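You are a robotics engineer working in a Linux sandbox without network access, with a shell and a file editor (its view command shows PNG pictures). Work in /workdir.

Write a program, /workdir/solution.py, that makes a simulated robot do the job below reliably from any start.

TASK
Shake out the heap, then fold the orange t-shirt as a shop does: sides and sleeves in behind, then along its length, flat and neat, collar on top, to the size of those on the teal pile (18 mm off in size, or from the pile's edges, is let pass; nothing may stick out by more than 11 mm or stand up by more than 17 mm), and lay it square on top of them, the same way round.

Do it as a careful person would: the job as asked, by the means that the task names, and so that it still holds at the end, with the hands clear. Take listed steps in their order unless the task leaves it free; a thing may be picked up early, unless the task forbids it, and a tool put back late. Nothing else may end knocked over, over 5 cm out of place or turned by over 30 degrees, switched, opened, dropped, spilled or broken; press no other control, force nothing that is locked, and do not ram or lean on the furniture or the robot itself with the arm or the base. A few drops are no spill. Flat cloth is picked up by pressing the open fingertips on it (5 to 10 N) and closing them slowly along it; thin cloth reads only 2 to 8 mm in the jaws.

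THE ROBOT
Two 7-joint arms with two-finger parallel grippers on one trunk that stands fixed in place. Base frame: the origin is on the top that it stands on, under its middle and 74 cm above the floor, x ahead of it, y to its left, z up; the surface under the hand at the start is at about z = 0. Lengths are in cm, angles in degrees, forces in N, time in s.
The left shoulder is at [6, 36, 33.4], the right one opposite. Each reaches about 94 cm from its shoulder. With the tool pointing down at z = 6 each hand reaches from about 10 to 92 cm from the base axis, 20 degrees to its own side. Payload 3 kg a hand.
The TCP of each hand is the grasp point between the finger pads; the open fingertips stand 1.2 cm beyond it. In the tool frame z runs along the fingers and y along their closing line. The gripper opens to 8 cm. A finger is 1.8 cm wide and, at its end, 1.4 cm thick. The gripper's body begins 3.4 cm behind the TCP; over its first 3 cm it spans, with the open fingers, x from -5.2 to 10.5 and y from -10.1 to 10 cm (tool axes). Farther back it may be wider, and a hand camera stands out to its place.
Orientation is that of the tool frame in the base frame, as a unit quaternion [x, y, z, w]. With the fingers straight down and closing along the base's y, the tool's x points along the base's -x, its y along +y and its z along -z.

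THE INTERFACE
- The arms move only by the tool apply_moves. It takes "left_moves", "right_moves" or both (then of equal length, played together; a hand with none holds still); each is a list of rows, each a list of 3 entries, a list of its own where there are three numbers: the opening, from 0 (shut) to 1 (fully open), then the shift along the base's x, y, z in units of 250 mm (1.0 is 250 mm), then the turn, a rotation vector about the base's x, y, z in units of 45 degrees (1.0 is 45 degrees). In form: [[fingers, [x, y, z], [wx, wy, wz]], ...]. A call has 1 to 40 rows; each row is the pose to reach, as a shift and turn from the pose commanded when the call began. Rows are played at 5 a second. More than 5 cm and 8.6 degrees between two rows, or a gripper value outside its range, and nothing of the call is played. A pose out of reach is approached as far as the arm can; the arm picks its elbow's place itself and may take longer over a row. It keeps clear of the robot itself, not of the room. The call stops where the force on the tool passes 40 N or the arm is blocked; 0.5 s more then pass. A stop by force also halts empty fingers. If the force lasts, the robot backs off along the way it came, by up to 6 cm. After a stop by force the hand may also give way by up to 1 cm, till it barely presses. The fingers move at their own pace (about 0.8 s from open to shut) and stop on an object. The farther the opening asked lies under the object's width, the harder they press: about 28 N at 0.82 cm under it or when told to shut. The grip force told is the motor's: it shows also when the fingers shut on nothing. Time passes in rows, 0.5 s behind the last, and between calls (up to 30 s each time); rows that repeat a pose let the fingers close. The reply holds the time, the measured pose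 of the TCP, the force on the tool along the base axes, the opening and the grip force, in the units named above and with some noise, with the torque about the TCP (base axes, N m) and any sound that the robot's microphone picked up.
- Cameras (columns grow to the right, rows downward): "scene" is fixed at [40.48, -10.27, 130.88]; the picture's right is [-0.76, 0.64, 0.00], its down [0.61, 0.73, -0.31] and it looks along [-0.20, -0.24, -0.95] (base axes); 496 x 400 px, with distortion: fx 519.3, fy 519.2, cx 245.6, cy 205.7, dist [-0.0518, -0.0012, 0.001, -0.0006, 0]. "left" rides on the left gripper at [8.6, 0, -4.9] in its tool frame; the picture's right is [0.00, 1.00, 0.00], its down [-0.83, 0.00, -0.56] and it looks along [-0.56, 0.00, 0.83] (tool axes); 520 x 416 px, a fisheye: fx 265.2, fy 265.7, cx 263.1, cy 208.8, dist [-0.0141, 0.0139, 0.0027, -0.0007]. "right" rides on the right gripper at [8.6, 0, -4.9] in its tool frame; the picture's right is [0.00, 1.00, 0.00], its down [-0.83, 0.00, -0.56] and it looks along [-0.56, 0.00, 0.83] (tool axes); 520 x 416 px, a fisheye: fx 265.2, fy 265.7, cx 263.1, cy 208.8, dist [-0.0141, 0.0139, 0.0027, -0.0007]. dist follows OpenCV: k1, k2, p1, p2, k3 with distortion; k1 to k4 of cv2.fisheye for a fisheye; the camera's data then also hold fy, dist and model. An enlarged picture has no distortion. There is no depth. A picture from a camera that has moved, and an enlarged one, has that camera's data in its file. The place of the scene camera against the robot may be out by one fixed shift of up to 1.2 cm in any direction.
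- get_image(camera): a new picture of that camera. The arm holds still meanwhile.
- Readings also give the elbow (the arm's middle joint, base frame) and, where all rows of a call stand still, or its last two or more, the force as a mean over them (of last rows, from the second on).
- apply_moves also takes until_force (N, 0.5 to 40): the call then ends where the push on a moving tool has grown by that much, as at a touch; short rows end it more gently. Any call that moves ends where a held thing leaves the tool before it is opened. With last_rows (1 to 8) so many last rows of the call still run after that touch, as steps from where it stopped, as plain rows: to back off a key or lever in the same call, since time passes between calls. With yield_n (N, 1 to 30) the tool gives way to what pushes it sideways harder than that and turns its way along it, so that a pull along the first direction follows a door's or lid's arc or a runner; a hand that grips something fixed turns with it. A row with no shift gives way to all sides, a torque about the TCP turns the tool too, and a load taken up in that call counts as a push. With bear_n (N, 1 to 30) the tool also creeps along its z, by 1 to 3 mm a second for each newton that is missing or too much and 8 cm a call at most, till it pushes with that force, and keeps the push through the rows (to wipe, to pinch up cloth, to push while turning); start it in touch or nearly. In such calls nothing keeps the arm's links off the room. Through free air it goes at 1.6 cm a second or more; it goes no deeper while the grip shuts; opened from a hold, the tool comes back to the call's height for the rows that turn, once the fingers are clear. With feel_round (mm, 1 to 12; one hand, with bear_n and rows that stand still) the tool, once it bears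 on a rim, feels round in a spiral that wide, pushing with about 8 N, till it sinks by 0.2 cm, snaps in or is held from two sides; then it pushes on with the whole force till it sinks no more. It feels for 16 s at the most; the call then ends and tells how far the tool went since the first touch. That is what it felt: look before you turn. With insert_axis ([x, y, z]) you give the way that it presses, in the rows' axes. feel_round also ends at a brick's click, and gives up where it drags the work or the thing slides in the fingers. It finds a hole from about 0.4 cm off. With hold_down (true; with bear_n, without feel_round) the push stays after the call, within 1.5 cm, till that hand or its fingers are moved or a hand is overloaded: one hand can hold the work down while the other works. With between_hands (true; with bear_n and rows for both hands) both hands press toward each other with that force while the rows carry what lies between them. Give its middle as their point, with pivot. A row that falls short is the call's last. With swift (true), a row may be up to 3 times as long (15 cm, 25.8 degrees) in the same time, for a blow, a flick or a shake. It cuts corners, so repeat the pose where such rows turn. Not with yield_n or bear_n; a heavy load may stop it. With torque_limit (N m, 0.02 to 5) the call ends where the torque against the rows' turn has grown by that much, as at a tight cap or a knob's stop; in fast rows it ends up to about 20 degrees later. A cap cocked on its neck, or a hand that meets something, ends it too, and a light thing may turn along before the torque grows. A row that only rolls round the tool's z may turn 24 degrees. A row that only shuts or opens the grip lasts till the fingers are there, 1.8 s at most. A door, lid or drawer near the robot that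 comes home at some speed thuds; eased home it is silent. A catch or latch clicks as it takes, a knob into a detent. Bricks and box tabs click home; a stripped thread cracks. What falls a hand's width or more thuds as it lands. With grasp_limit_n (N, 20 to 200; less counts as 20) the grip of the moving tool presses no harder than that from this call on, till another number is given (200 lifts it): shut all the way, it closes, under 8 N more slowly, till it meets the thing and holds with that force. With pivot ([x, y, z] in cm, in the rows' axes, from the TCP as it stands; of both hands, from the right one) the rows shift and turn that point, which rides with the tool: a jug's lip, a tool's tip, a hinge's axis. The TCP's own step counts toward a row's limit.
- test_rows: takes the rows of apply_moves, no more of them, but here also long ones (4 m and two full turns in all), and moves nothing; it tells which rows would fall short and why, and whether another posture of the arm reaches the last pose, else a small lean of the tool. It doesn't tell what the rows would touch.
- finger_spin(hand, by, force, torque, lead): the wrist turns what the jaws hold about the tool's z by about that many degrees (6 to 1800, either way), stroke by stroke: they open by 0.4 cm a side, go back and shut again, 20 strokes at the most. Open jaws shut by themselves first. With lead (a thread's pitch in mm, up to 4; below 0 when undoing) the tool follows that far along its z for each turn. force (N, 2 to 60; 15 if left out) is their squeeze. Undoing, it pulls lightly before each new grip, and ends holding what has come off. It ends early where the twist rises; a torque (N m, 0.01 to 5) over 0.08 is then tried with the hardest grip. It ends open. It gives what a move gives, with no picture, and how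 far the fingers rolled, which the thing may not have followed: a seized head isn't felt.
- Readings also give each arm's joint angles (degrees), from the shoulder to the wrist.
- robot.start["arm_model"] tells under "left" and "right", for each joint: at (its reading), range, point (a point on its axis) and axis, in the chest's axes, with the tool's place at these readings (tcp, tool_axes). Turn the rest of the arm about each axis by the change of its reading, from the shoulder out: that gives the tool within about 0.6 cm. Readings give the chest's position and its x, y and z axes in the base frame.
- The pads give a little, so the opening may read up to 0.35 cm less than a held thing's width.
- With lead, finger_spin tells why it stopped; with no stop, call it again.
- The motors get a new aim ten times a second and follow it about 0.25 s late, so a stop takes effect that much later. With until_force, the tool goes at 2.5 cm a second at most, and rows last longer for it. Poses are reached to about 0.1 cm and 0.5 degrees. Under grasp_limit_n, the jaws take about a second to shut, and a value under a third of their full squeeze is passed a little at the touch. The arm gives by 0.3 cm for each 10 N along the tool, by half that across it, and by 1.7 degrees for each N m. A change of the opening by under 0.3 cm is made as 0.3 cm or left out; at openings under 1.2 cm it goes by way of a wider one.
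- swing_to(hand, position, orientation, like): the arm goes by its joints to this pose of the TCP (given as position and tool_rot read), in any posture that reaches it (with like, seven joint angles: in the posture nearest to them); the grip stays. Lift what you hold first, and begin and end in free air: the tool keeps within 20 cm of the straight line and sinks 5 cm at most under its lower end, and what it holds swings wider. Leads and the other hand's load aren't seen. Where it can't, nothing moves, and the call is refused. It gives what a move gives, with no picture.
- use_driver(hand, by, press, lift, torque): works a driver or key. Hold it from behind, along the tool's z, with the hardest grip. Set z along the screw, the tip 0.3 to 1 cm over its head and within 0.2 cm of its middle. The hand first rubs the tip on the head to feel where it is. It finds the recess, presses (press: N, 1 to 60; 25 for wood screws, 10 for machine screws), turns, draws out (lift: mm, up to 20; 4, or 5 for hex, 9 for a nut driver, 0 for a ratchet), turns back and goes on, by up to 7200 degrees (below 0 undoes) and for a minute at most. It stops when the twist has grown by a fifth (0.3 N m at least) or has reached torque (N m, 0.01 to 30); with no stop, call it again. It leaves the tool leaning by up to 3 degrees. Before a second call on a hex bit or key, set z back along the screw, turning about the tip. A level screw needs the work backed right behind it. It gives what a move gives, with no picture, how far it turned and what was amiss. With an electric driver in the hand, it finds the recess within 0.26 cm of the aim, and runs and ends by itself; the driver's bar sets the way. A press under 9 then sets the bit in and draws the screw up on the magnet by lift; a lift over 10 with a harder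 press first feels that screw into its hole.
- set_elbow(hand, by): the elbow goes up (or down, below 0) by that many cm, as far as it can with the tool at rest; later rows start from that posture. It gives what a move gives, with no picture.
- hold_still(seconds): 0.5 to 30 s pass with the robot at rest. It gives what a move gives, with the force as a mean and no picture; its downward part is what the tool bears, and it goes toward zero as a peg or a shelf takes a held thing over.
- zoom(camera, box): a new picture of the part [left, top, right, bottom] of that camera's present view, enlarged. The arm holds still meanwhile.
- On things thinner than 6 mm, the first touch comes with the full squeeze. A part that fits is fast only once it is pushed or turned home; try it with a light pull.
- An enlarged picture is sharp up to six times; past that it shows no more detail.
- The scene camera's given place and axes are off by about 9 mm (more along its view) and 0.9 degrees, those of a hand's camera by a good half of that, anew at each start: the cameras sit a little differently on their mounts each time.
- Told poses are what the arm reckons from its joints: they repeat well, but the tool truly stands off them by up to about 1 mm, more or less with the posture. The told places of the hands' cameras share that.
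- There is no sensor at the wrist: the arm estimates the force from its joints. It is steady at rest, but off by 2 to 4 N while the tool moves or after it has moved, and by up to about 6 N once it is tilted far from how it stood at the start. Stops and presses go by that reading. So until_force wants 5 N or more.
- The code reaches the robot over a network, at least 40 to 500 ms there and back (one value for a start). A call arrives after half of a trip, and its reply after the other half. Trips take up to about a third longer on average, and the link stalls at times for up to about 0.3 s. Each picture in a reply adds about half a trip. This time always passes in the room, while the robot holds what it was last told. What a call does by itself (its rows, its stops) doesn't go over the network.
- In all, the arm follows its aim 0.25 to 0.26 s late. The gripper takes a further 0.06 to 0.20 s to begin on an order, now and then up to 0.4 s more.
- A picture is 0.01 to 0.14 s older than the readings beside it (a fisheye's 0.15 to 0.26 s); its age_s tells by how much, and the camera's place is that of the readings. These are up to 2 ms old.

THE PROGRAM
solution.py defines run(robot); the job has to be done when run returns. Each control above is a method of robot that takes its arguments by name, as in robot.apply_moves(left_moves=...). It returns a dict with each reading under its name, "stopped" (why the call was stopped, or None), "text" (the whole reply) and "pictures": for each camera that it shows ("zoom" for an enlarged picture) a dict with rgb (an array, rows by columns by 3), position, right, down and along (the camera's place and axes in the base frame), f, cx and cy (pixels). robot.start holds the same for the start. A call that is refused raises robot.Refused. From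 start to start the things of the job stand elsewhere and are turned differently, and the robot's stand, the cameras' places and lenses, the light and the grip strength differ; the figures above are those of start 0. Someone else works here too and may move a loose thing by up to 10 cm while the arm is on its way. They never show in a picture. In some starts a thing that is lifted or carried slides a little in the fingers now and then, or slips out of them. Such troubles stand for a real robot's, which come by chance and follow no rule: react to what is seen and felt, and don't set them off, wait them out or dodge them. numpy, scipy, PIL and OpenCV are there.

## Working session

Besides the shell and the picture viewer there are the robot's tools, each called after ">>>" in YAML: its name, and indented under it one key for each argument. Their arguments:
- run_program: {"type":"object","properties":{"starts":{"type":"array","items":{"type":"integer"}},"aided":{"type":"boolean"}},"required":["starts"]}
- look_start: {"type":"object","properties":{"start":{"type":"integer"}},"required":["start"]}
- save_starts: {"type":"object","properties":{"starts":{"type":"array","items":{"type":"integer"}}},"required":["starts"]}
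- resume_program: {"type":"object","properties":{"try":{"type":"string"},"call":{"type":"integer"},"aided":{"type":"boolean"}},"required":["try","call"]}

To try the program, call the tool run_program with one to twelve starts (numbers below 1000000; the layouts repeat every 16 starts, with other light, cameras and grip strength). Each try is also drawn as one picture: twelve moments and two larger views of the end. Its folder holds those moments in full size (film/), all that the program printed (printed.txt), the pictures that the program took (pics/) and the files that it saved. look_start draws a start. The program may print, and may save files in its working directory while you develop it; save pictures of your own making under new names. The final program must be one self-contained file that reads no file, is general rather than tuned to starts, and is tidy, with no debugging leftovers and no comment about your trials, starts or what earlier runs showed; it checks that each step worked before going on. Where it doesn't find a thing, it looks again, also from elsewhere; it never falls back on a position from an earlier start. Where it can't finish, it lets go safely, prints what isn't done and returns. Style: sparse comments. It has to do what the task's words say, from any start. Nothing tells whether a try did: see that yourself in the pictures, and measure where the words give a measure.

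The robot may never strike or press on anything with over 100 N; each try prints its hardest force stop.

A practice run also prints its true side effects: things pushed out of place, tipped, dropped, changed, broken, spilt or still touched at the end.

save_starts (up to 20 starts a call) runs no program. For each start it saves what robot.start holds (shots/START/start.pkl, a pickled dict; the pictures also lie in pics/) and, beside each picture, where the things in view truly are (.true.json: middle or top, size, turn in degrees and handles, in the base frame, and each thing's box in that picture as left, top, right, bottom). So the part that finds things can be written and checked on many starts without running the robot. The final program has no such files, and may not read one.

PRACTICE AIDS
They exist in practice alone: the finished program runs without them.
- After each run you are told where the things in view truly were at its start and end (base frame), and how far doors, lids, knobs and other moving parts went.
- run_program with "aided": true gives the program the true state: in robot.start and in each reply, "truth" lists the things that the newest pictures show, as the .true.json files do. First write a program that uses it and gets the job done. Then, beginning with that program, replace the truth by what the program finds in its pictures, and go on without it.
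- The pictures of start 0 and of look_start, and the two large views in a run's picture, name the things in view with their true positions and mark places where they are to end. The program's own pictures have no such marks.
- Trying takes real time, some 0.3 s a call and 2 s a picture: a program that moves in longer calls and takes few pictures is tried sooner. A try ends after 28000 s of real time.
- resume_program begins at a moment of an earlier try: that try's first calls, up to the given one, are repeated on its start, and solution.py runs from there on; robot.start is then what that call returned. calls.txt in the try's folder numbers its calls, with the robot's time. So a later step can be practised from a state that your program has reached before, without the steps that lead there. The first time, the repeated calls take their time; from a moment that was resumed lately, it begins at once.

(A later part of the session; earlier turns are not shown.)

```bash
cd /workdir; cat dev/job.py
```

```text
class Setback(Exception):
    pass


def expect(fine, otherwise):
    if not fine:
        raise Setback(otherwise)


def close_to(xy, places, radius):
    return any(np.linalg.norm(xy - p) < radius for p in places)


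def wrapped(hand, xy, yaw):
    """The same yaw, counted from the middle of the wrist's range, and how far from that middle it is."""
    middle = heading(np.asarray(xy)[:2] - SHOULDER[hand][:2]) - 45 * SIDE[hand]
    off = (yaw - middle + 180) % 360 - 180
    return middle + off, abs(off)


def across_reach(hand, xy):
    """Whether a hand keeps far enough from the other arm's base here."""
    return np.linalg.norm(xy - SHOULDER[OTHER[hand]][:2]) >= 20.5


def clear_of_bases(pos, rot):
    body = pos + np.array([[0, 7.5, -6], [0, -7.5, -6], [8, 0, -6], [0, 0, -20]]) @ np.swapaxes(rot.as_matrix(), -1, -2)
    return np.all([np.linalg.norm((body - base)[..., :2], axis=-1).min(-1) > 15 for base in SHOULDER.values()], 0)


def pinch_aim(hand, xy, yaw, lean=0):
    """The (yaw, lean) nearest to the wanted one with which the hand reaches xy, or None."""
    change, leans = [a.ravel() for a in np.meshgrid(np.arange(-90, 270, 10.0), np.arange(-16, 31, 2.0))]
    yaws, off = wrapped(hand, xy, yaw + change)
    rot = Rot.from_euler("ZY", np.c_[yaws, leans], degrees=True) * DOWN
    gap = wrist_gap(hand, at(xy, 1.6), rot)
    fine = (off < 152) & (gap > WRIST_NEAR + 2) & (gap < WRIST_FAR - 0.5) & clear_of_bases(at(xy, 1.6), rot)
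    cost = np.abs((change + 90) % 180 - 90) / 20 + np.abs(leans - lean) / 6 + 2.0 * (change > 90)
    if fine.any() and across_reach(hand, xy):
        k = np.argmin(np.where(fine, cost, np.inf))
        return yaws[k], leans[k]


def snap(view, xy, margin, front):
    """The point nearest to xy that lies `margin` inside the shirt's outline and well on the table."""
    inside = ndimage.distance_transform_edt(~view.table) * RES
    pts = view.xy[view.shirt & (np.abs(inside - margin) < 0.15) & (view.xy[..., 0] < front - 2.8)]
    expect(len(pts), "the shirt's outline is not as expected")
    return pts[np.argmin(np.linalg.norm(pts - xy, axis=1))]


def edge_line(pts, down, sign, skip=(7, 3)):
    """A side edge as a point and a direction; sign picks the side."""
    v, u = pts @ down, pts @ across(down) * sign
    bins = np.arange(v.min() + skip[0], v.max() - skip[1], 1.0)
    expect(len(bins) > 3, "the shirt's outline is not as expected")
    far = np.array([u[np.abs(v - b) < 0.5].max() for b in bins])
    slope, offset = stats.siegelslopes(far, bins)
    point = down * bins.mean() + across(down) * sign * (offset + slope * bins.mean() + RES / 2)
    return point, unit(down + across(down) * sign * slope)


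def crossing(line, down, v):
    """The point of a line (a point and a direction) that lies v along `down`."""
    point, along = line
    return point + along * (v - point @ down) / (along @ down)


def ends(pts, point, down):
    """Where a line through the shirt enters and leaves it."""
    v = ((pts - point) @ down)[np.abs((pts - point) @ across(down)) < 0.6]
    expect(len(v), "the shirt's outline is not as expected")
    return point + down * v.min(), point + down * v.max()


def peak(pts, near, direction, radius):
    """The farthest point in a direction among those near a place."""
    pts = pts[np.linalg.norm(pts - near, axis=1) < radius]
    expect(len(pts), "the shirt's outline is not as expected")
    return pts[pts @ direction > (pts @ direction).max() - 0.25].mean(0)


class Strip:
    """The shirt with both sides folded in, measured along its middle."""

    def __init__(self, view, down, skip=(6, 3)):
        self.pts = view.xy[view.shirt]
        self.edges = [edge_line(self.pts, down, s, skip) for s in (1, -1)]
        self.down = unit(self.edges[0][1] + self.edges[1][1])
        self.side = across(self.down)
        v = self.pts @ self.down
        self.top, self.bottom = v.min(), v.max()
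        self.neck = np.percentile(v, 0.3) - 0.3

    def edge(self, k, v):
        return crossing(self.edges[k], self.down, v)

    def middle(self, v):
        return (self.edge(0, v) + self.edge(1, v)) / 2

    def width(self, v):
        return (self.edge(0, v) - self.edge(1, v)) @ self.side

    def bulge(self):
        return max((sign * (self.pts - point) @ across(along)).max() for sign, (point, along) in zip((1, -1), self.edges))

    def end(self, v, u, k):
        return ends(self.pts, self.middle(v) + u * self.side, self.down)[k]


LOOK = ([44, 33, 48], (0, 22), 1)
PARK = {"left": ([40, 64, 44], (-45, 0), 1), "right": ([38, -38, 38], (45, 0), 1)}
POSTURE = {"left": [4, -17, 0, 113, 1, 106, 4], "right": [-4, -44, 0, 151, 0, 73, -49]}
FACING = {"left": -90, "right": 90}
LEFTWARD = np.array([0, 1.0])
PILE_TOP = 4.1
HANG = 16.5
PATIENCE = 600


class Job:
    def __init__(self, robot):
        self.robot, self.arms = robot, Arms(robot)
        self.mount = {h: np.zeros(3) for h in HANDS}
        self.wood, self.pinched = {}, {}
        self.let_go, self.tried = [], []
        self.pile_left = 0
        self.truth = None  #D

    def late(self):
        return self.arms.last["time_s"] - self.robot.start["time_s"] > PATIENCE

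    def insist(self, fine, otherwise):
        """A flaw is a reason to start over for as long as there is time for that."""
        expect(fine or self.late(), otherwise)

    def go(self, **ways):
        if not self.arms.go(**ways):
            raise Setback(self.arms.last["stopped"] or "a place was out of reach")

    def picture(self, hand):
        reply = self.robot.get_image(camera=hand)
        self.truth = truth(reply) or self.truth  #D
        pic = self.placed(hand, reply["pictures"][hand])
        if hand not in self.wood:
            self.wood[hand] = wood_hue(pic)
        return pic

    def placed(self, hand, pic):
        return dict(pic, position=pic["position"] + self.arms.rot[hand].apply(self.mount[hand]))

    def zoom(self, pic, xy, half, z=0.5):
        uv = project(pic, np.array([[xy[0] + a, xy[1] + b, z] for a in (-half, half) for b in (-half, half)]))
        h, w = pic["rgb"].shape[:2]
        lo, hi = np.maximum(uv.min(0), 0), np.minimum(uv.max(0), [w - 1, h - 1])
        return self.placed("left", self.robot.zoom(camera="left", box=[int(v) for v in (*lo, *hi)])["pictures"]["zoom"])

    def calibrate(self):
        """Find each hand camera's true place from where it shows the fingers."""
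        todo = list(HANDS)
        for shift in (0, 9, -9):
            self.go(**{h: [([38, {"left": 33, "right": -66}[h] + shift, 24], (0, 40), 0.6), (), ()] for h in todo})
            for h in list(todo):
                reply = self.robot.get_image(camera=h)
                error = mount_error(reply["pictures"][h], np.array(self.arms.last[h + "_position"]), self.arms.rot[h], self.arms.last[h + "_opening"])
                log("mount", h, None if error is None else error * 10)
                if error is not None:
                    self.mount[h] = error
                    todo.remove(h)
            if not todo:
                return

    def view(self, *hands, z=0.4):
        self.shots = [(self.picture(h), self.wood[h]) for h in hands]
        return View(self.shots, z)

    def settle(self, slack=28, **poses):
        """Take the empty hands to poses in free air, with the arms in their usual postures."""
        arms = self.arms
        near = {h: [([36, arms.pos[h][1], max(arms.pos[h][2], 26)],)] for h in poses if arms.pos[h][0] < 32}
        if near:
            arms.go(**near)
        arrived = arms.go(**{h: [pose, ()] for h, pose in poses.items()})
        for h, pose in poses.items():
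            if not arrived or np.abs(np.array(arms.last[h + "_joint angles"]) - POSTURE[h]).max() > slack:
                log("posture", h, arms.last[h + "_joint angles"])
                arms.swing(h, *pose[:2], POSTURE[h])

    def look(self, z=0.4):
        self.settle(left=LOOK, right=PARK["right"])
        view = self.view("left", z=z)
        if not view.shirt.any() or view.xy[view.shirt][:, 1].min() < self.pile_left - 5:
            view = self.look_wide()
        return view

    def look_wide(self):
        """Look over the whole table with both hands, and from other places if the shirt does not show."""
        for left, right in ((LOOK[0], [36, -45, 35]), ([46, 5, 50], [42, -62, 48]), ([48, 55, 50], [46, -22, 50])):
            self.go(left=[(left, *LOOK[1:]), ()], right=[(right, (0, 20), 1), ()])
            view = self.view("left", "right")
            if view.area() > 120:
                return view
        raise Setback("the shirt is nowhere to be seen")

    def holds(self, hand):
        return self.arms.grip[hand] == 0 and self.arms.last[hand + "_opening"] > 0.12

    def take(self, opening=0.5, top=0.4, above=12, force=7, **spots):
        """Pinch the cloth at each hand's (xy, aim)."""
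        arms = self.arms
        self.tried += [xy for xy, _ in spots.values()]
        expect(all(aim for _, aim in spots.values()), "the cloth lies out of reach")
        for _ in range(3):
            self.go(**{h: [(at(xy, top + above), aim, opening), (at(xy, top + 4),), (at(xy, top + 1.7),)] for h, (xy, aim) in spots.items()})
            arms.pinch(list(spots), force)
            say(arms.last, "pinch %.2f %d" % (opening, force))
            self.pinched.update({h: (xy, across(toward(aim[0])) * opening * 4) for h, (xy, aim) in spots.items()})
            spots = {h: s for h, s in spots.items() if not self.holds(h)}
            if not spots:
                return
            opening, above = min(1, opening + 0.15), 4
            self.go(**{h: [(arms.pos[h] + [0, 0, 3],), (None, None, opening)] for h in spots})
        raise Setback("the cloth would not come between the fingers")

    def lift(self, *hands, by=5):
        arms = self.arms
        self.go(**{h: [(arms.pos[h] + [0, 0, by],), ()] for h in hands})
        arms.sync(hands)
        say(arms.last, "lifted")
        expect(all(self.holds(h) for h in hands), "the cloth slipped from the fingers")

    def span(self):
        """The length of cloth left between the two pinches."""
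        (a, gather_a), (b, gather_b) = self.pinched["left"], self.pinched["right"]
        return np.linalg.norm(a - b) - abs(gather_a @ unit(a - b)) - abs(gather_b @ unit(a - b))

    def tighten(self, most):
        """Move the left hand outward until the resting right hand feels the cloth pull; gives the span that just keeps it taut."""
        arms = self.arms
        rest = arms.last["right_force"][1]
        for _ in range(int(most / 2)):
            expect(arms.play({"left": [(arms.pos["left"] + [0, 2, 0], arms.rot["left"], 0)] * 4}), "the cloth slipped from the fingers")
            pull = arms.last["right_force"][1] - rest
            if pull > 1.5:
                break
        span = np.linalg.norm(arms.pos["left"] - arms.pos["right"])
        log("taut", span, pull)
        return span - max(pull - 2, 0) / 1.6

    def release(self, *hands, opening=0.35, away=(0, 0, 11)):
        arms = self.arms
        self.let_go, self.tried = [arms.pos[h][:2] for h in hands], []
        arms.play({h: [(arms.pos[h], arms.rot[h], opening)] for h in hands})
        arms.go(**{h: [(arms.pos[h] + [0, 0, 3], None, opening), (arms.pos[h] + [0, 0, 3] + away,)] for h in hands})

    def put_down(self):
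        """Lay down whatever the hands still hold and take them clear."""
        arms = self.arms
        arms.sync()
        say(arms.last, "put down", True)
        held = [h for h in HANDS if self.holds(h) and arms.pos[h][2] > 9]
        free = [h for h in HANDS if h not in held]
        if free:
            arms.play({h: [(arms.pos[h] + [0, 0, 1], arms.rot[h], max(0.5, arms.grip[h]))] for h in free})
            arms.go(**{h: [(at(arms.pos[h], max(arms.pos[h][2], 22)),)] for h in free})
            for h in free:
                arms.go(**{h: [PARK[h]]})
        if held:
            y = {"right": max(self.pile_left + 11, 20), "left": 52 if len(held) > 1 else 40}
            arms.go(**{h: [(at(arms.pos[h], 55),), ([46, y[h], 55], (FACING[h], 0))] for h in held})
            for _ in range(2):
                if arms.go(**{h: [([46, y[h], 25], (FACING[h], 0)), ([29, y[h], 4],)] for h in held}):
                    break
            self.release(*held)

    def shake(self, *hands, depth=9):
        arms = self.arms
        strokes = {h: [(arms.pos[h] - [0, 0, depth * s], arms.rot[h], 0) for s in (1, 0, 1, 0, 0)] for h in hands}
        expect(arms.play(strokes, swift=True), "the shake was cut short")

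    def survey(self):
        self.calibrate()
        view = self.look_wide()
        self.front = np.median([view.xy[column, j, 0].max() for j, column in enumerate(view.table.T) if column.any()])
        self.find_pile(np.median(view.xy[view.pile][:, 1]) if view.pile.any() else 0)
        log("front", self.front, "pile left", self.pile_left)
        return view

    def find_pile(self, y):
        """Measure the pile from above: its middle, its size and the way from its collar to its fold."""
        for shift in (12, 2, 26, -10):
            self.go(left=[([42, max(y + shift, -22), 46], (0, 22), 1), ()])
            view = self.view("left", z=2.8)
            pts = view.xy[view.pile].astype(np.float32)
            if not len(pts):
                continue
            centre, size, angle = cv2.minAreaRect(pts)
            along = toward(angle + 90 * (size[1] > size[0]))
            close = self.zoom(self.shots[0][0], centre, 16, 4)
            scores = [neckline(close, centre - max(size) / 2 * d, d, 4) for d in (along, -along)]
            log("pile", np.array(centre), np.array(size), heading(along * np.sign(scores[0] - scores[1])) + 90, np.array(scores) * 10)
            if 18 < min(size) and max(size) < 28 and len(pts) * RES**2 > 0.9 * np.prod(size) and abs(scores[0] - scores[1]) > 0.2:
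                self.centre, self.along = np.array(centre), along * np.sign(scores[0] - scores[1])
                self.width, self.length = min(size) + 0.55, max(size) + 0.8
                self.pile, self.pile_left = pts[::7], pts[:, 1].max()
                return
        raise Setback("the teal pile is nowhere to be seen")

    def hang_length(self, watcher):
        pic, pos = self.picture(watcher), self.arms.pos[OTHER[watcher]]
        side = at(across(unit((pos - pic["position"])[:2])), 0)
        S, Z = np.meshgrid(np.arange(-25, 25, RES), np.arange(0, pos[2], RES))
        P = at(pos, 0) + S[..., None] * side + Z[..., None] * np.array([0, 0, 1])
        seen = biggest(ndimage.binary_opening(sample(pic, orange(pic, self.wood[watcher]), P) > 0.15, iterations=2))
        expect(seen.any(), "nothing hangs from the hand")
        return pos[2] - Z[seen].min()

    def grip_at(self, hand, xy, yaw, lean=0):
        """A hand's (xy, aim) if it can pinch there well clear of the pile, else None."""
        aim = pinch_aim(hand, xy, yaw, lean)
        if aim and np.linalg.norm(self.pile - xy, axis=1).min() > 6.5 and not close_to(xy, self.tried, 4):
< truncated lines 324-580 >
...), (yaw, lean, s * roll)

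        first = {h: pose(h, opening, rolls[0]) for h in spots}
        self.go(**{h: [(p + [0, 0, 3], aim, opening / 8), (p + [0, 0, 1],), (p,), ()] for h, (p, aim) in first.items()})
        say(arms.last, "down")
        steps = list(zip(np.linspace(opening, 2, 5), np.linspace(*rolls, 5)))[1:]
        rows = {h: [(pose(h, w, r)[0], tool(*pose(h, w, r)[1]), w / 8) for w, r in steps] for h in spots}
        for h in spots:
            rows[h] += [(rows[h][-1][0] + at(0.3 * spots[h][1], 0.05), rows[h][-1][1], 0)] * 3
            arms.aim[h] = np.array(pose(h, *steps[-1])[1])
        if not arms.play(rows):
            arms.play({h: [(arms.pos[h], arms.rot[h], 0)] * 2 for h in spots})
        say(arms.last, "edge")

    def take_shoulders(self, s):
        """Gives where each hand holds the shirt: how far beside its middle and how far below the neck."""
        arms = self.arms
        v = s.top + 3
        u = inner = s.width(v) / 2 - 2.6
        while not across_reach("right", s.middle(v) + inner * s.side):
            inner -= 0.2
        edges = {"right": s.end(v, inner, 0), "left": s.end(v, -u, 0)}
        yaws = {"left": heading(-s.side) - 180, "right": heading(-s.side)}
        arms.swing("left", [50, 33, 18], (-180, -12), [-81, 20, 84, 138, -23, 55, -159])
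        arms.swing("right", [30, 8, 20], (0, -12), [12, 15, 51, 128, -35, 42, 87])
        self.go(left=[(at(edges["left"] + [4, 2], 13), (yaws["left"], -12), 0.5)], right=[(at(edges["right"] - [0, 3], 12), (yaws["right"], -12), 0.5)])
        self.take_edges({h: (edges[h], s.down, yaws[h]) for h in HANDS}, 3.8, (4.5, 5.5), -12)
        self.go(**{h: [(arms.pos[h] + [0, 0, 2.5],), ()] for h in HANDS})
        say(arms.last, "up")
        empty = [h for h in HANDS if not self.holds(h)]
        if empty:
            self.take(0.7, 0.7, 4, 10, **{h: (edges[h] + 3 * s.down, (yaws[h], -12)) for h in empty})
            self.lift(*empty, by=2.5)
        held = {h: edges[h] + (5.8 if h in empty else 3.5) * s.down for h in HANDS}
        log("shoulders", edges, u, inner, empty)
        return {h: np.array([(held[h] - s.middle(v)) @ s.side, held[h] @ s.down - s.neck]) for h in HANDS}

    def hem_half(self, down):
        """The middle of the hem and the direction of the part that lies on the table, each side seen by its own hand."""
        views = {h: self.view(h, z=0.5) for h in HANDS}
        for _ in range(2):
            edges, hem = {}, []
            for h, view in views.items():
                pts = view.xy[view.shirt]
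                pts = pts[pts @ down > (pts @ down).max() - 14]
                point, along = edges[h] = edge_line(pts, down, -SIDE[h], (0.5, 3))
                hem.append(ends(pts, point + 2.5 * SIDE[h] * across(down), along)[1] @ down)
            corners = [crossing(line, down, np.mean(hem)) for line in edges.values()]
            down = unit(edges["left"][1] + edges["right"][1])
        log("hem", np.array(corners), np.array(hem), [round(heading(e[1]), 1) for e in edges.values()], np.linalg.norm(corners[0] - corners[1]))
        self.lower_edges = edges
        return np.mean(corners, 0), down

    def fold_length(self, s):
        """Draw the shoulders toward the pile, lay them over onto the hem and stroke the collar flat."""
        arms = self.arms
        held = self.take_shoulders(s)
        depth = np.mean([v for _, v in held.values()])
        log("held", held)

        def ways(*poses):
            """A pose is the middle between the hands, their height, the way to the hem, the slope at which the cloth leaves them and the grip."""
            return {h: [(at(xy + u * across(down), z) + (v - depth) * at(toward(slope)[0] * down, -toward(slope)[1]), (heading(down) - 180 - 90 * SIDE[h], -12), grip)
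                        for xy, z, down, slope, grip in poses] for h, (u, v) in held.items()}

        down, hem, start = toward(97), np.array([35.3, max(self.pile_left + 23, 28)]), s.middle(s.neck + depth)
        back, high = hem - down * (39.5 - depth), LENGTH / 2 - 0.4 - depth
        self.go(step=2.5, **ways((start + [4, 0], 13, s.down, 30, 0), ([41.5, max(hem[1] - 12, start[1])], 25, toward(105), 50, 0),
                                 *[(back, 22, down, 60, 0)] * 2, *[(hem - down * 22, high, down, 90, 0)] * 3))
        hem, down = self.hem_half(down)
        end = hem + (0.8 - depth) * down
        self.go(step=2, **ways((end - 16.5 * down, high - 2, down, 100, 0), *[(end - 7.5 * down, 0.55 * high, down, 135, 0)] * 3))
        hem, down = self.hem_half(down)
        neck = hem + 0.8 * down
        end = neck - depth * down
        self.go(step=2, **ways((end - 1.5 * down, 4.6, down, 180, 0), (end, 3.4, down, 180, 0)))
        say(arms.last, "folded", True)
        self.go(step=1.5, **ways(*[(end + d * down, z, down, 180, grip) for d, z, grip in ((0, 3.4, 0.15), (1.8, 4.1, 0.55), (6, 4.2, 0.55), (7, 8, 0.55))]))
        arms.go(step=2.5, **{h: [(at(neck + d * down - 5.4 * SIDE[h] * across(down), z), (heading(down) - 180 - 90 * SIDE[h], -20), 0.2)
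                                 for d, z in ((-9, 8), (-9, 4.1), (-4, 3.8), (2.4, 3.6), (2.8, 7))] for h in HANDS})
        say(arms.last, "stroked", True)
        arms.go(right=[([arms.pos["right"][0], arms.pos["right"][1] - 14, 9],)])
        arms.go(left=[(arms.pos["left"] + [5, 0, 8],), ([50, 36, 30], (-130, 0), 0.5)], right=[(arms.pos["right"] + [0, -8, 8],), ([36, -28, 30], (30, 0), 0.5)])
        return self.folded(down)

    def folded(self, down):
        """Measure the folded shirt where it lies."""
        self.arms.swing("left", [42, self.centre[1] + 12, 46], (0, 22), [-35, -17, 0, 113, 1, 106, 4])
        self.find_pile(self.centre[1])
        view = View(self.shots, 1.4)
        expect(view.area() > 300, "the folded shirt is not where it was")
        s = Strip(view, down, (2.5, 6))
        s.fold = np.median([s.end(s.top + 3, u, 0) @ s.down for u in np.linspace(-9, 9, 7)])
        usual, most = rim(s.pts, s.middle(s.fold), -s.down)
        s.length = most[2]
        log("bundle", s.width(s.top + 2), s.width(s.top + 17), s.bottom - s.fold, heading(s.down), s.middle(s.fold), "usual", usual, "most", most)
        self.zoom(self.shots[0][0], s.middle(s.top + 12), 16, 1)  #D
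        expect(abs(s.length - self.length) < 5, "the shirt did not fold along its length")
        self.insist(-2 < most[1] + most[3] - self.width < 1.5 and np.all((most - usual)[[0, 1, 3]] < 1.1) and -2.6 < s.length - self.length < 1.8, "the halves did not meet evenly")
        return s

    def side_edge(self, hand, point, down):
        """Where the folded shirt's side lies beneath a hand that hovers over it."""
        view = self.view(hand, z=0.7)
        outward = -SIDE[hand] * across(down)
        pts = view.xy[view.shirt & ndimage.binary_dilation(view.table, iterations=2)] - point
        v, u = pts @ down, pts @ outward
        near = [(b, u[k].max()) for b in np.arange(-5, 3.1, 0.5) if (k := (np.abs(v - b) < 0.25) & (np.abs(u) < 2.5)).any()]
        expect(len(near) > 4, "the folded shirt is not where it was")
        slope, offset = stats.siegelslopes(*np.array(near).T[::-1])
        log("side", hand, offset, slope, len(near))
        return point + outward * (offset + RES / 2)

    def sides(self, half, *poses):
        """Ways for hands that hold the sides; a pose is (middle, height, heading from right to left hand, share of the lean for laying)."""
        def way(h, xy, z, yaw, share):
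            lean, roll = (10 * share, 40 + share * np.clip(12 * (6.9 - half), 0, 11)) if h == "left" else (-13 * share, 18 - 12 * share)
            return at(xy + SIDE[h] * (half + TIP * np.sin(np.radians(roll))) * toward(yaw), z), (yaw - 90 * SIDE[h], lean, -roll)
        return {h: [way(h, *pose) for pose in poses] for h in HANDS}

    def take_sides(self, s):
        """Pinch both halves of the folded shirt at its two sides; gives the fingertips' places and the shirt's middle between them."""
        arms = self.arms
        v, yaw = s.fold + HANG, heading(-s.side)
        edge, tips = {"right": s.edge(0, v), "left": s.edge(1, v)}, {}
        self.go(left=[(at(edge["left"] + [6, 6], 26), (yaw - 90, 0, -10), 0.5)], right=[([34, -4, 28], (yaw + 90, 0, -10), 0.5)])
        for h in HANDS:
            inward, aim = SIDE[h] * s.side, (yaw - 90 * SIDE[h], 0, -12)
            for least, thick in ((3.9, 0.5), (4.6, 0.46), (5.2, 0.4)):
                self.go(**{h: [(at(edge[h] - inward, 11), aim, 0.5)] * int(arms.pos[h][2] > 11) + [(at(edge[h], 7), aim, 0.5), (), ()]})
                edge[h] = self.side_edge(h, edge[h], s.down)
                overhang = (crossing(self.lower_edges[h], s.down, v) - edge[h]) @ inward
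                opening = min(least + np.clip(overhang, 0, 1.2), 5.6)
                log("overhang", h, overhang, opening)
                self.take_edges({h: (edge[h], inward, aim[0])}, opening, (46 / opening, 18))
                tips[h], gap = (arms.pos[h] + arms.rot[h].apply([0, 0, TIP]))[:2], arms.last[h + "_opening"]
                self.go(**{h: [(arms.pos[h] + [0, 0, 2],), ()]})
                say(arms.last, "up")
                self.picture(h)  #D
                if gap > thick and arms.last[h + "_opening"] > gap - 0.15:
                    break
                self.go(step=1.5, **{h: [(arms.pos[h] - at(1.2 * inward, 1.3),), (None, None, 0.4), (arms.pos[h] + at(-2 * inward, 1),)]})
            else:
                raise Setback("the fingers would not take both halves")
            if h == "left":
                self.go(left=[(at(tips[h], 5.2), (aim[0], 0, -40))])
        return tips, (edge["left"] + edge["right"]) / 2

    def stack(self, s):
        """Carry the folded shirt by its sides and lay it on the pile, fold first."""
        arms, along, top = self.arms, self.along, PILE_TOP
        tips, middle = self.take_sides(s)
        start, half = (tips["left"] + tips["right"]) / 2, np.linalg.norm(tips["left"] - tips["right"]) / 2
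        first, last = heading(-s.side), heading(along) + 90
        over = self.centre + across(along) * ((middle - start) @ s.side + 0.1) + along * (self.length / 2 - 0.9)
        clear, end = start - 14 * s.down, over - along * (HANG - 1)
        carry = [(start, 5.5, first, 0), (start - 2 * s.down, 10, first, 0), (start - 9 * s.down, 19, first, 0), (clear, 26, first, 0)]
        carry += [(clear + (over - clear) * t, 26, first + (last - first) * t, 0.4 * t) for t in (0.25, 0.5, 0.75, 1, 1, 1)]
        self.go(step=2.5, turn=6, near=16, **self.sides(half, *carry))
        say(arms.last, "over", True)
        if arms.last["right_elbow"][2] < 57:
            arms.last = self.robot.set_elbow(hand="right", by=25)
        expect(all(self.holds(h) for h in HANDS), "the shirt slipped from the fingers")
        arms.go(step=1.8, near=16, **self.sides(half, (over, top + HANG + 1.5, last, 0.5), (end + along * 4.5, top + 8.5, last, 0.9),
                                                (end + along * 0.5, top + 5, last, 1), (end, top + 2.8, last, 1)))
        expect(arms.pos["left"][2] < top + 6, "the shirt could not be laid down on the pile")
        say(arms.last, "stacked", True)
        arms.go(step=1, near=16, **{h: [(arms.pos[h] + at(SIDE[h] * out * across(along), up), None, 0.35) for out, up in ((0.6, 0), (1.5, 1), (1.5, 3))] for h in HANDS})
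        arms.go(near=16, **{h: [(arms.pos[h] + [3, SIDE[h], 5],), (arms.pos[h] + [14, 2 * SIDE[h], 12],)] for h in HANDS})
        self.settle(right=([40, -56, 38], (60, 0)), left=([45, 10, 38], (-10, 10)))

    def inspect(self):
        """Look down on the pile; gives what is amiss with the shirt's outline, and places on its top with their heights."""
        centre, along = self.centre, self.along
        self.settle(60, left=(at(centre + [8, -4], 40), (0, 25), 1))
        pics = self.stereo(centre, 17, PILE_TOP + 1)
        view = View(self.shots, PILE_TOP + 1.6)
        expect(view.area() > 300, "the shirt is not on the pile")
        usual, most = rim(view.xy[view.shirt], centre, along)
        xy, heights = relief(*pics, centre, PILE_TOP + 2.4)
        inside = np.all((xy - centre) @ np.array([along, across(along), -along, -across(along)]).T < usual - [0.9, 1.1, 1.9, 1.1], -1)
        expect(inside.any(), "the shirt is not on the pile")
        beyond = most - np.array([self.length, self.width] * 2) / 2
        collar = neckline(pics[0], centre - most[2] * along, along, PILE_TOP + 2)
        log("END usual", usual, "most", most, "h50", np.median(heights[inside]), "max", heights[inside].max(), "neck", collar, "teal", view.pile.sum() * RES**2, "t", self.arms.last["time_s"])
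        checks = {"its size is off": max(np.abs(beyond[:2] + beyond[2:])) > 1.8,
                  "it is not square on the pile": max(np.abs(beyond)) > 1.8 or view.pile.sum() * RES**2 > 70,
                  "a part sticks out": max(most - usual) > 1.1,
                  "its collar does not show where the pile's does": collar < 0.65}
        return [flaw for flaw, found in checks.items() if found], xy[inside], heights[inside]

    def pat(self, xy, heights):
        """Press the highest places down with the fingertips."""
        arms, along = self.arms, self.along
        above, spots, left = max(heights.max() + 2, PILE_TOP + 6), [], heights > min(PILE_TOP + 3.4, np.median(heights) + 1)
        while left.any() and len(spots) < 12:
            spots.append(xy[np.argmax(heights * left)])
            left &= np.any(np.abs((xy - spots[-1]) @ np.c_[along, across(along)]) > [4, 2.5], 1)
        spots.sort(key=lambda p: heading(p - self.centre))
        log("pat", np.array(spots))
        if arms.go(left=[(at(spots[0], PILE_TOP + 14), (heading(along) - 90, 0), 0.32)]):
            arms.go(left=[(at(p, z),) for p in spots for z in (above, PILE_TOP + 3.4, PILE_TOP + 2.3, PILE_TOP + 2.3, above)])
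            say(arms.last, "patted", True)
            arms.go(left=[(at(arms.pos["left"], PILE_TOP + 14),)])

    def finish(self):
        """Pat the shirt on the pile flat; gives what is amiss with it then."""
        flaws, xy, heights = self.inspect()
        for _ in range(3):
            if heights.max() < min(PILE_TOP + 3.7, np.median(heights) + 1.3) or len(flaws) > 1:
                break
            self.pat(xy, heights)
            flaws, xy, heights = self.inspect()
        return flaws + ["a part stands up"] * int(heights.max() > min(PILE_TOP + 4.6, np.median(heights) + 1.8))

    def work(self):
        """Gives what is left undone."""
        view = self.survey()
        while True:
            try:
                self.stack(self.fold_length(self.fold_outer(*self.open_out(view))))
                flaws = self.finish()
            except Setback as why:
                self.put_down()
                flaws = [str(why)]
            if not flaws or self.late():
                return flaws
            print("Starting over:", "; ".join(flaws))
            log("REDO", flaws)
            view = self.look()
```

```bash
cd /workdir; sed -n 322,582p dev/job.py
```

```text
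        aim = pinch_aim(hand, xy, yaw, lean)
        if aim and np.linalg.norm(self.pile - xy, axis=1).min() > 6.5 and not close_to(xy, self.tried, 4):
            return xy, aim

    def sharp_corner(self, view):
        """The most pointed corner of the outline that a hand can pinch upright, if possible not one that was just held."""
        cover = ndimage.gaussian_filter(view.shirt.astype(float), 1.5 / RES)
        edge = view.shirt & ndimage.binary_dilation(view.table, iterations=3) & (view.xy[..., 0] < self.front - 2)
        edge &= ~ndimage.binary_erosion(view.shirt)
        pts, found = view.xy[view.shirt], []
        for tip, blunt in sorted(zip(view.xy[edge], cover[edge]), key=lambda c: c[1])[:400:4]:
            d = unit(tip - pts[np.linalg.norm(pts - tip, axis=1) < 4].mean(0))
            hand = "right" if tip[1] < 27 else "left"
            grip = self.grip_at(hand, tip - 1.5 * d, heading(d), 10)
            if grip:
                awkward = abs(grip[1][1] - 10) + abs((grip[1][0] - heading(d) + 180) % 360 - 180) / 10
                found.append((blunt + 0.003 * awkward + 0.1 * (hand == "left") + 0.25 * close_to(tip, self.let_go, 7), hand, grip))
        return min(found, key=lambda f: f[0])[1:] if found else None

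    def any_grip(self, view):
        """A hand, a grip and its height: on a corner of the shirt, else on a part that lies on the pile."""
        corner = self.sharp_corner(view)
        if corner:
            return *corner, 0.4
        view = View(self.shots, PILE_TOP + 1.5)
        pts = view.xy[ndimage.binary_erosion(view.shirt, iterations=10)]
        pts = pts[np.all(np.abs((pts - self.centre) @ np.c_[self.along, across(self.along)]) < [self.length / 2 - 2.5, self.width / 2 - 2.5], 1)]
        expect(len(pts), "no corner of the shirt is in reach")
        xy = pts[np.argmax(pts @ (across(self.along) - self.along))]
        return "right", (xy, pinch_aim("right", xy, heading(self.along) + 90)), PILE_TOP + 1.6

    def known_grip(self, view, lie, hand, point, margin=1.3):
        """A grip on a point of the cut, if that is in reach: the right hand's on the upper part, the left hand's on the hem."""
        turn, doubt = {"right": (-90, 3.5), "left": (170, 7.5)}[hand]
        xy = snap(view, lie.place(point), margin, self.front)
        if np.linalg.norm(xy - lie.place(point)) < doubt:
            return self.grip_at(hand, xy, heading(lie.place(point + [0, 0.1]) - lie.place(point)) + turn)

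    def by_side(self, view, lie):
        """The move that takes a shoulder and the hem corner below it, if each lies bare or at the end of the fold."""
        for mirror in ([-1, 1], [1, 1]):
            top, low = SHOULDER_GRIP * mirror, HEM_GRIP * mirror
            if all(lie.bare(p) > clear or abs(lie.depth(lie.unfolded(p))) < 6 for p, clear in ((top, 5.5), (low, 3))):
                right, left = self.known_grip(view, lie, "right", top), self.known_grip(view, lie, "left", low)
                if right and left and left[0][1] > right[0][1] + 12:
                    log("two hands", top, low, right, left)
                    return self.lay_open, right, left

    def by_tip(self, view, lie):
        """The move that takes a bare cuff or hem corner; from there the shirt hangs along its diagonal."""
        for hand, point in (("right", CUFF_GRIP), ("left", HEM_GRIP)):
            for tip in sorted((point, point * [-1, 1]), key=lie.bare, reverse=True):
                if lie.bare(tip) > 0.5 and (grip := self.known_grip(view, lie, hand, tip, 1.6)):
                    log("tip", hand, tip)
                    return self.spread, hand, grip

    def spread(self, hand, grip, top=0.4):
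        """Shake the shirt from one hand, pinch its lowest tip with the other and lay it down between the two."""
        other, s, xy = OTHER[hand], SIDE[hand], grip[0]
        log("spread from", hand, xy, grip[1], top)
        self.go(**{other: [PARK[other]]})
        self.take(top=top, above=21, **{hand: grip})
        self.lift(hand)
        self.go(**{hand: [([max(xy[0], 38), min(xy[1], 37 + 15 * s), 62], (FACING[hand] / 2, 0))]})
        self.go(**{hand: [([38, 25 + 5 * s, 66], (FACING[hand], 0))], other: [([40, 25 - 41 * s, 42], (FACING[other], -38), 1)]})
        self.shake(hand)
        self.robot.hold_still(seconds=0.8)
        length = self.hang_length(other)
        log("length", length)
        self.go(**{hand: [([38, 25 - 11 * s, length + 3],), ([38, 25 + 19 * s, max(length - 24, 12)],)]})
        self.go(**{other: [([38, 25 - 15 * s, 22], (FACING[other], 0), 0.6), ()]})
        view = self.view(other)
        pts = view.xy[view.shirt]
        score = pts @ [-0.18, -s]
        tip = pts[score > score.max() - 0.7].mean(0)
        xy = tip + 1.8 * unit(pts[np.linalg.norm(pts - tip, axis=1) < 5].mean(0) - tip)
        log("tail", tip, xy)
        self.take(0.55, **{other: (xy, pinch_aim(other, xy, FACING[other]))})
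        span, aims = np.clip(length - 10, 32, 44), {h: (FACING[h], 0) for h in HANDS}
        self.go(**{h: [([40, 27 + span * SIDE[h] / 2, 38], aims[h])] for h in HANDS})
        self.lay_inward(aims, span, 20, max(self.pile_left + 1.5, 11), 16.5, 22, 7)
        self.release(*HANDS, opening=0.5)

    def lay_inward(self, aims, span, doubt, y, x_right, x_left, shake):
        """Hang the shirt taut between both hands, shake it and draw it in over the table's edge."""
        def ways(*places):
            return {h: [([x + skew * SIDE[h] / 2, y + np.sqrt(span**2 - skew**2) * (h == "left"), z], aims[h]) for x, z, skew in places] for h in HANDS}

        log("span", span)
        self.go(**ways((44, 38, 0), *[(49, 45, 0)] * 4))
        span = self.tighten(doubt)
        self.go(**ways((49, 45, 0)))
        self.shake(*HANDS, depth=shake)
        say(self.arms.last, "shaken")
        x_left = max(x_left, SHOULDER["left"][0] + np.sqrt(max(0, 25**2 - (y + span - SHOULDER["left"][1]) ** 2)))
        x, skew, out = (x_right + x_left) / 2, x_left - x_right, self.front + 7
        self.go(step=3.5, **ways((out, 45, 0), (out, 14, 0), (out, 14, 0), (x + 5, 6, skew), (x, 3, skew)))
        say(self.arms.last, "laid", True)

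    def collar_y(self):
        return max(self.pile_left + 5, 13.5)

    def lay_open(self, right, left):
        """Hold the shirt by one side and lay it out flat, collar to the right."""
        self.take(0.46, right=right, left=left)
        self.lift(*HANDS)
        turn = 90 - heading(left[0] - right[0])
        aims = {"right": (np.clip(right[1][0] + turn, -20, 110), 0), "left": (np.clip(left[1][0] + 30, -90, 100), 0)}
        self.lay_inward(aims, self.span() - 1, 12, self.collar_y() + 4.3, 22, 17.5, 11)
        self.release(*HANDS)

    def far_half(self, view):
        """The lie of the shirt, judged by the part that was drawn in last."""
        within = (view.xy[..., 0] > 26) & (view.xy[..., 0] < self.front - 0.3)
        lie = fit_lie(view, [[x, view.xy[view.shirt][:, 1].mean(), a, 1, 0] for x in (25, 29, 33, 37) for a in (80, 90)], within)
        log("far half", lie.q, "miss", lie.miss)
        return lie

    def face_up(self, lie):
        score = neckline(self.zoom(self.shots[0][0], lie.place([0, 3]), 10), lie.place([0, 0]), lie.down, 0.5)
        log("FACE", score, "true", self.truth and self.truth["own_corners"][3][0] > self.truth["own_corners"][2][0])
        return score > 0.65

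    def far_corner(self, view, lie):
        return peak(view.xy[view.shirt], lie.place(HEM * [-1, 1]), lie.down - lie.side, 7)

    def flip(self, view, lie):
        """Lift the shirt by the far fold line and lay it face down with that side folded in."""
        pts = view.xy[view.shirt]
        corner = self.far_corner(view, lie)
        a, b = lie.place([0.15 - self.width / 2, 2.5]), corner + (HEM[0] - self.width / 2 - 0.85) * lie.side
        log("corner", corner, lie.cut(corner))
        down = unit(b - a)
        top, hem = ends(pts, a, down)
        top = top + 2.0 * down
        aims = {"right": pinch_aim("right", top, heading(down)), "left": (heading(down) - 90, 0)}
        log("flip grips", top, hem, aims)
        self.go(right=[(at(top, 12.4), aims["right"], 0.5)], left=[(at(hem, 12.4), aims["left"], 0.5)])
        for opening in (4.3, 4.8, 5.3):
            self.take_edges({"left": (hem, -down, aims["left"][0])}, opening, (4.5, 5.5), gap=opening - 3.5)
            if self.arms.last["left_opening"] > 0.2:
                break
            self.release("left", opening=0.5, away=(0, 1, 0))
        else:
            raise Setback("the fingers would not take both layers of the hem")
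        self.pinched["left"] = hem - 3.5 * down, np.zeros(2)
        self.take(above=6, right=(top, aims["right"]))
        self.lift(*HANDS)
        aims = {h: (aims[h][0] + 83 - heading(down), 0) for h in HANDS}
        self.lay_inward(aims, self.span() - 1, 8, self.collar_y() + 3.5, 16.5, 21.5, 5)
        self.release(*HANDS)

    def half_folded(self, view):
        """The lie of the shirt if it is flat with the near side folded in, else None."""
        y = view.xy[view.shirt][:, 1].mean()
        lie = fit_lie(view, [[x, y, a, 1, 0, -7, 18 - x] for x in (26, 29, 32) for a in (76, 83, 90)], view.xy[..., 0] < self.front - 0.3)
        top, hem = lie.depth(lie.unfolded([[0, 2], [0, LENGTH]])) - self.width / 2
        gaps = [np.linalg.norm(view.xy[view.shirt] - p, axis=1).min() for p in lie.place([NECK, NECK * [-1, 1], HEM * [-1, 1]])]
        log("half folded", lie.q, "miss", round(lie.miss * 1000), "fold at", np.array([top, hem]) + self.width / 2, "gaps", np.array(gaps))
        even = -2.4 < top < 1.5 and -3.6 < hem < 1 and -2.2 < top - hem < 3.6
        if even and lie.miss < 0.033 and max(gaps[:2]) < 0.8 and gaps[2] < 1.3 or lie.miss < 0.045 and self.late():
            return lie

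    def next_move(self, view, last, fresh):
        """Choose a move and its grips; a shirt that is not `fresh` has been laid out too often and is shaken anew."""
        if last in (self.flip, self.lay_open):
            lie = self.far_half(view)
            if lie.miss < 0.085 and last == self.lay_open and self.face_up(lie):
                return self.flip, view, lie
            if lie.miss < 0.17 and fresh:
                right = self.known_grip(view, lie, "right", SHOULDER_GRIP * [-1, 1])
                left = self.grip_at("left", snap(view, self.far_corner(view, lie), 1.3, self.front), -90)
                if right and left:
                    return self.lay_open, right, left
        if view.area() > 550:
            lie = fit_lie(view, folded_guesses(view))
            log("lie", lie.q, "miss", lie.miss)
            if lie.miss < 0.125 and (move := fresh and self.by_side(view, lie) or self.by_tip(view, lie)):
                return move
        return self.spread, *self.any_grip(view)

    def open_out(self, view):
        """Work the shirt until it lies flat and face down, collar to the right, with the near side folded in."""
        done, layings = None, 0
        for _ in range(11):
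            done, *how = self.next_move(view, done, layings < 4)
            layings = 0 if done == self.spread else layings + 1
            log("MOVE", done.__name__, self.arms.last["time_s"])
            try:
                done(*how)
            except Setback as why:
                print("Taking the shirt up anew:", why)
                log("setback", why)
                self.put_down()
                done = None
            view = self.look()
            if done == self.flip and (lie := self.half_folded(view)):
                return view, lie
        raise Setback("the shirt would not lie flat")

    def fold_outer(self, view, lie):
        """Turn the far side in by its sleeve and its hem."""
        out = lie.fold[0]
        down = across(out)
        pts = view.xy[view.shirt]
        seam = lie.place([[-u, 4.5 + 0.62 * (u - 16)] for u in np.arange(25, 17, -0.25)])
        along = unit(seam[0] - seam[-1])
        inward = across(along)
        sleeve = ends(pts, seam[np.argmax(seam[:, 0] < self.front - 2)], inward)[0]
        hem = ends(pts, self.far_corner(view, lie) - 1.8 * down, -out)[0]
        log("sleeve", sleeve, lie.cut(sleeve), lie.depth(sleeve), "hem", hem, lie.cut(hem), lie.depth(hem))
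        yaw = {"left": heading(-down), "right": heading(along)}
        self.go(right=[(at(sleeve, 12), (yaw["right"], 0), 0.35)], left=[(at(hem, 12), (yaw["left"], 0), 0.4)])
        self.take_edges({"left": (hem, -out, yaw["left"])}, 3.2, (5.5, 6.5), gap=0.8)
        if not self.holds("left"):
            self.take(0.45, above=4, left=(hem - 1.2 * out, (yaw["left"], 0)))
        self.take(0.325, above=6, right=(sleeve + 0.9 * inward, (yaw["right"], 0)))
        sleeve, hem = sleeve + 2.2 * inward, hem - 2.4 * out
        flap = {"right": lie.depth(sleeve) - self.width + 1.3, "left": lie.depth(hem) - self.width + 1.75}

        def arc(xy, flap, gather, steps):
            fold, back = xy - flap * out, flap - gather
            while not across_reach("right", fold - back * out):
                back -= 0.2
            return [at(fold + k * (flap if k > 0 else back) * out, z) for k, z in steps]

        right = arc(sleeve, flap["right"], 2.2, ((0.65, 6), (0.1, 9.5), (-0.55, 9), (-1, 7.5)))
        left = arc(hem, flap["left"], 0.6, [(k, 1.6 + z * flap["left"]) for k, z in ((0.5, 0.6), (0, 0.9), (-0.6, 0.72), (-1, 0.46))])
        turn = 2 * (heading(down) - yaw["right"])
        self.go(step=2.5, turn=8.4, left=[(p,) for p in left], right=[(p, (yaw["right"] + turn * share, 0)) for p, share in zip(right, (0.15, 0.5, 0.85, 1))])
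        say(self.arms.last, "outer")
        self.release(*HANDS, opening=0.55, away=[2, -3, 4])
        s = Strip(self.look(0.9), LEFTWARD)
        top, bottom = s.width(s.top + 4) - self.width, s.width(s.bottom - 2) - self.width
        log("strip", s.width(s.top + 4), s.width(s.bottom - 2), "length", s.bottom - s.top, "heading", heading(s.down), "ends", s.middle(s.top), s.middle(s.bottom), "bulge", s.bulge())
        self.zoom(self.shots[0][0], s.middle(s.top + 24), 26, 1)  #D
        expect(max(abs(top), abs(bottom), abs(s.bottom - s.top - LENGTH), s.bulge()) < 5, "the far side did not fold in")
        self.insist(-2.8 < top < 0.3 and -4 < bottom < 0.3 and s.bottom - s.top > LENGTH - 0.8 and s.bulge() < 1.3, "the sides did not fold in evenly")
        return s

    def stereo(self, xy, half, z):
        """Two close pictures from a little apart."""
        pics = []
        for shift in (0, 8):
            self.go(left=[(self.arms.pos["left"] + [0, shift, 0],), (), ()])
            self.shots = [(self.picture("left"), self.wood["left"])]
            pics.append(self.zoom(self.shots[0][0], xy, half, z))
        return pics

    def take_edges(self, spots, opening, rolls, lean=0, gap=0.3):
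        """Hold an edge down with one finger and push it up with the other, which skims the table; a spot is (edge, inward, yaw)."""
        arms = self.arms

        def pose(h, width, roll):
            edge, inward, yaw = spots[h]
            s = np.sign(across(toward(yaw)) @ inward)
            rot = tool(yaw, lean, s * roll)
            pad, heel = rot.apply([0, s * width / 2, TIP]), rot.apply([[x, -s * (width / 2 + 1.4), TIP] for x in (-0.9, 0.9)])
            return at(edge + inward * (opening - gap) - pad[:2], -heel[:, 2].min() - 0.05), (yaw, lean, s * roll)

        first = {h: pose(h, opening, rolls[0]) for h in spots}
```

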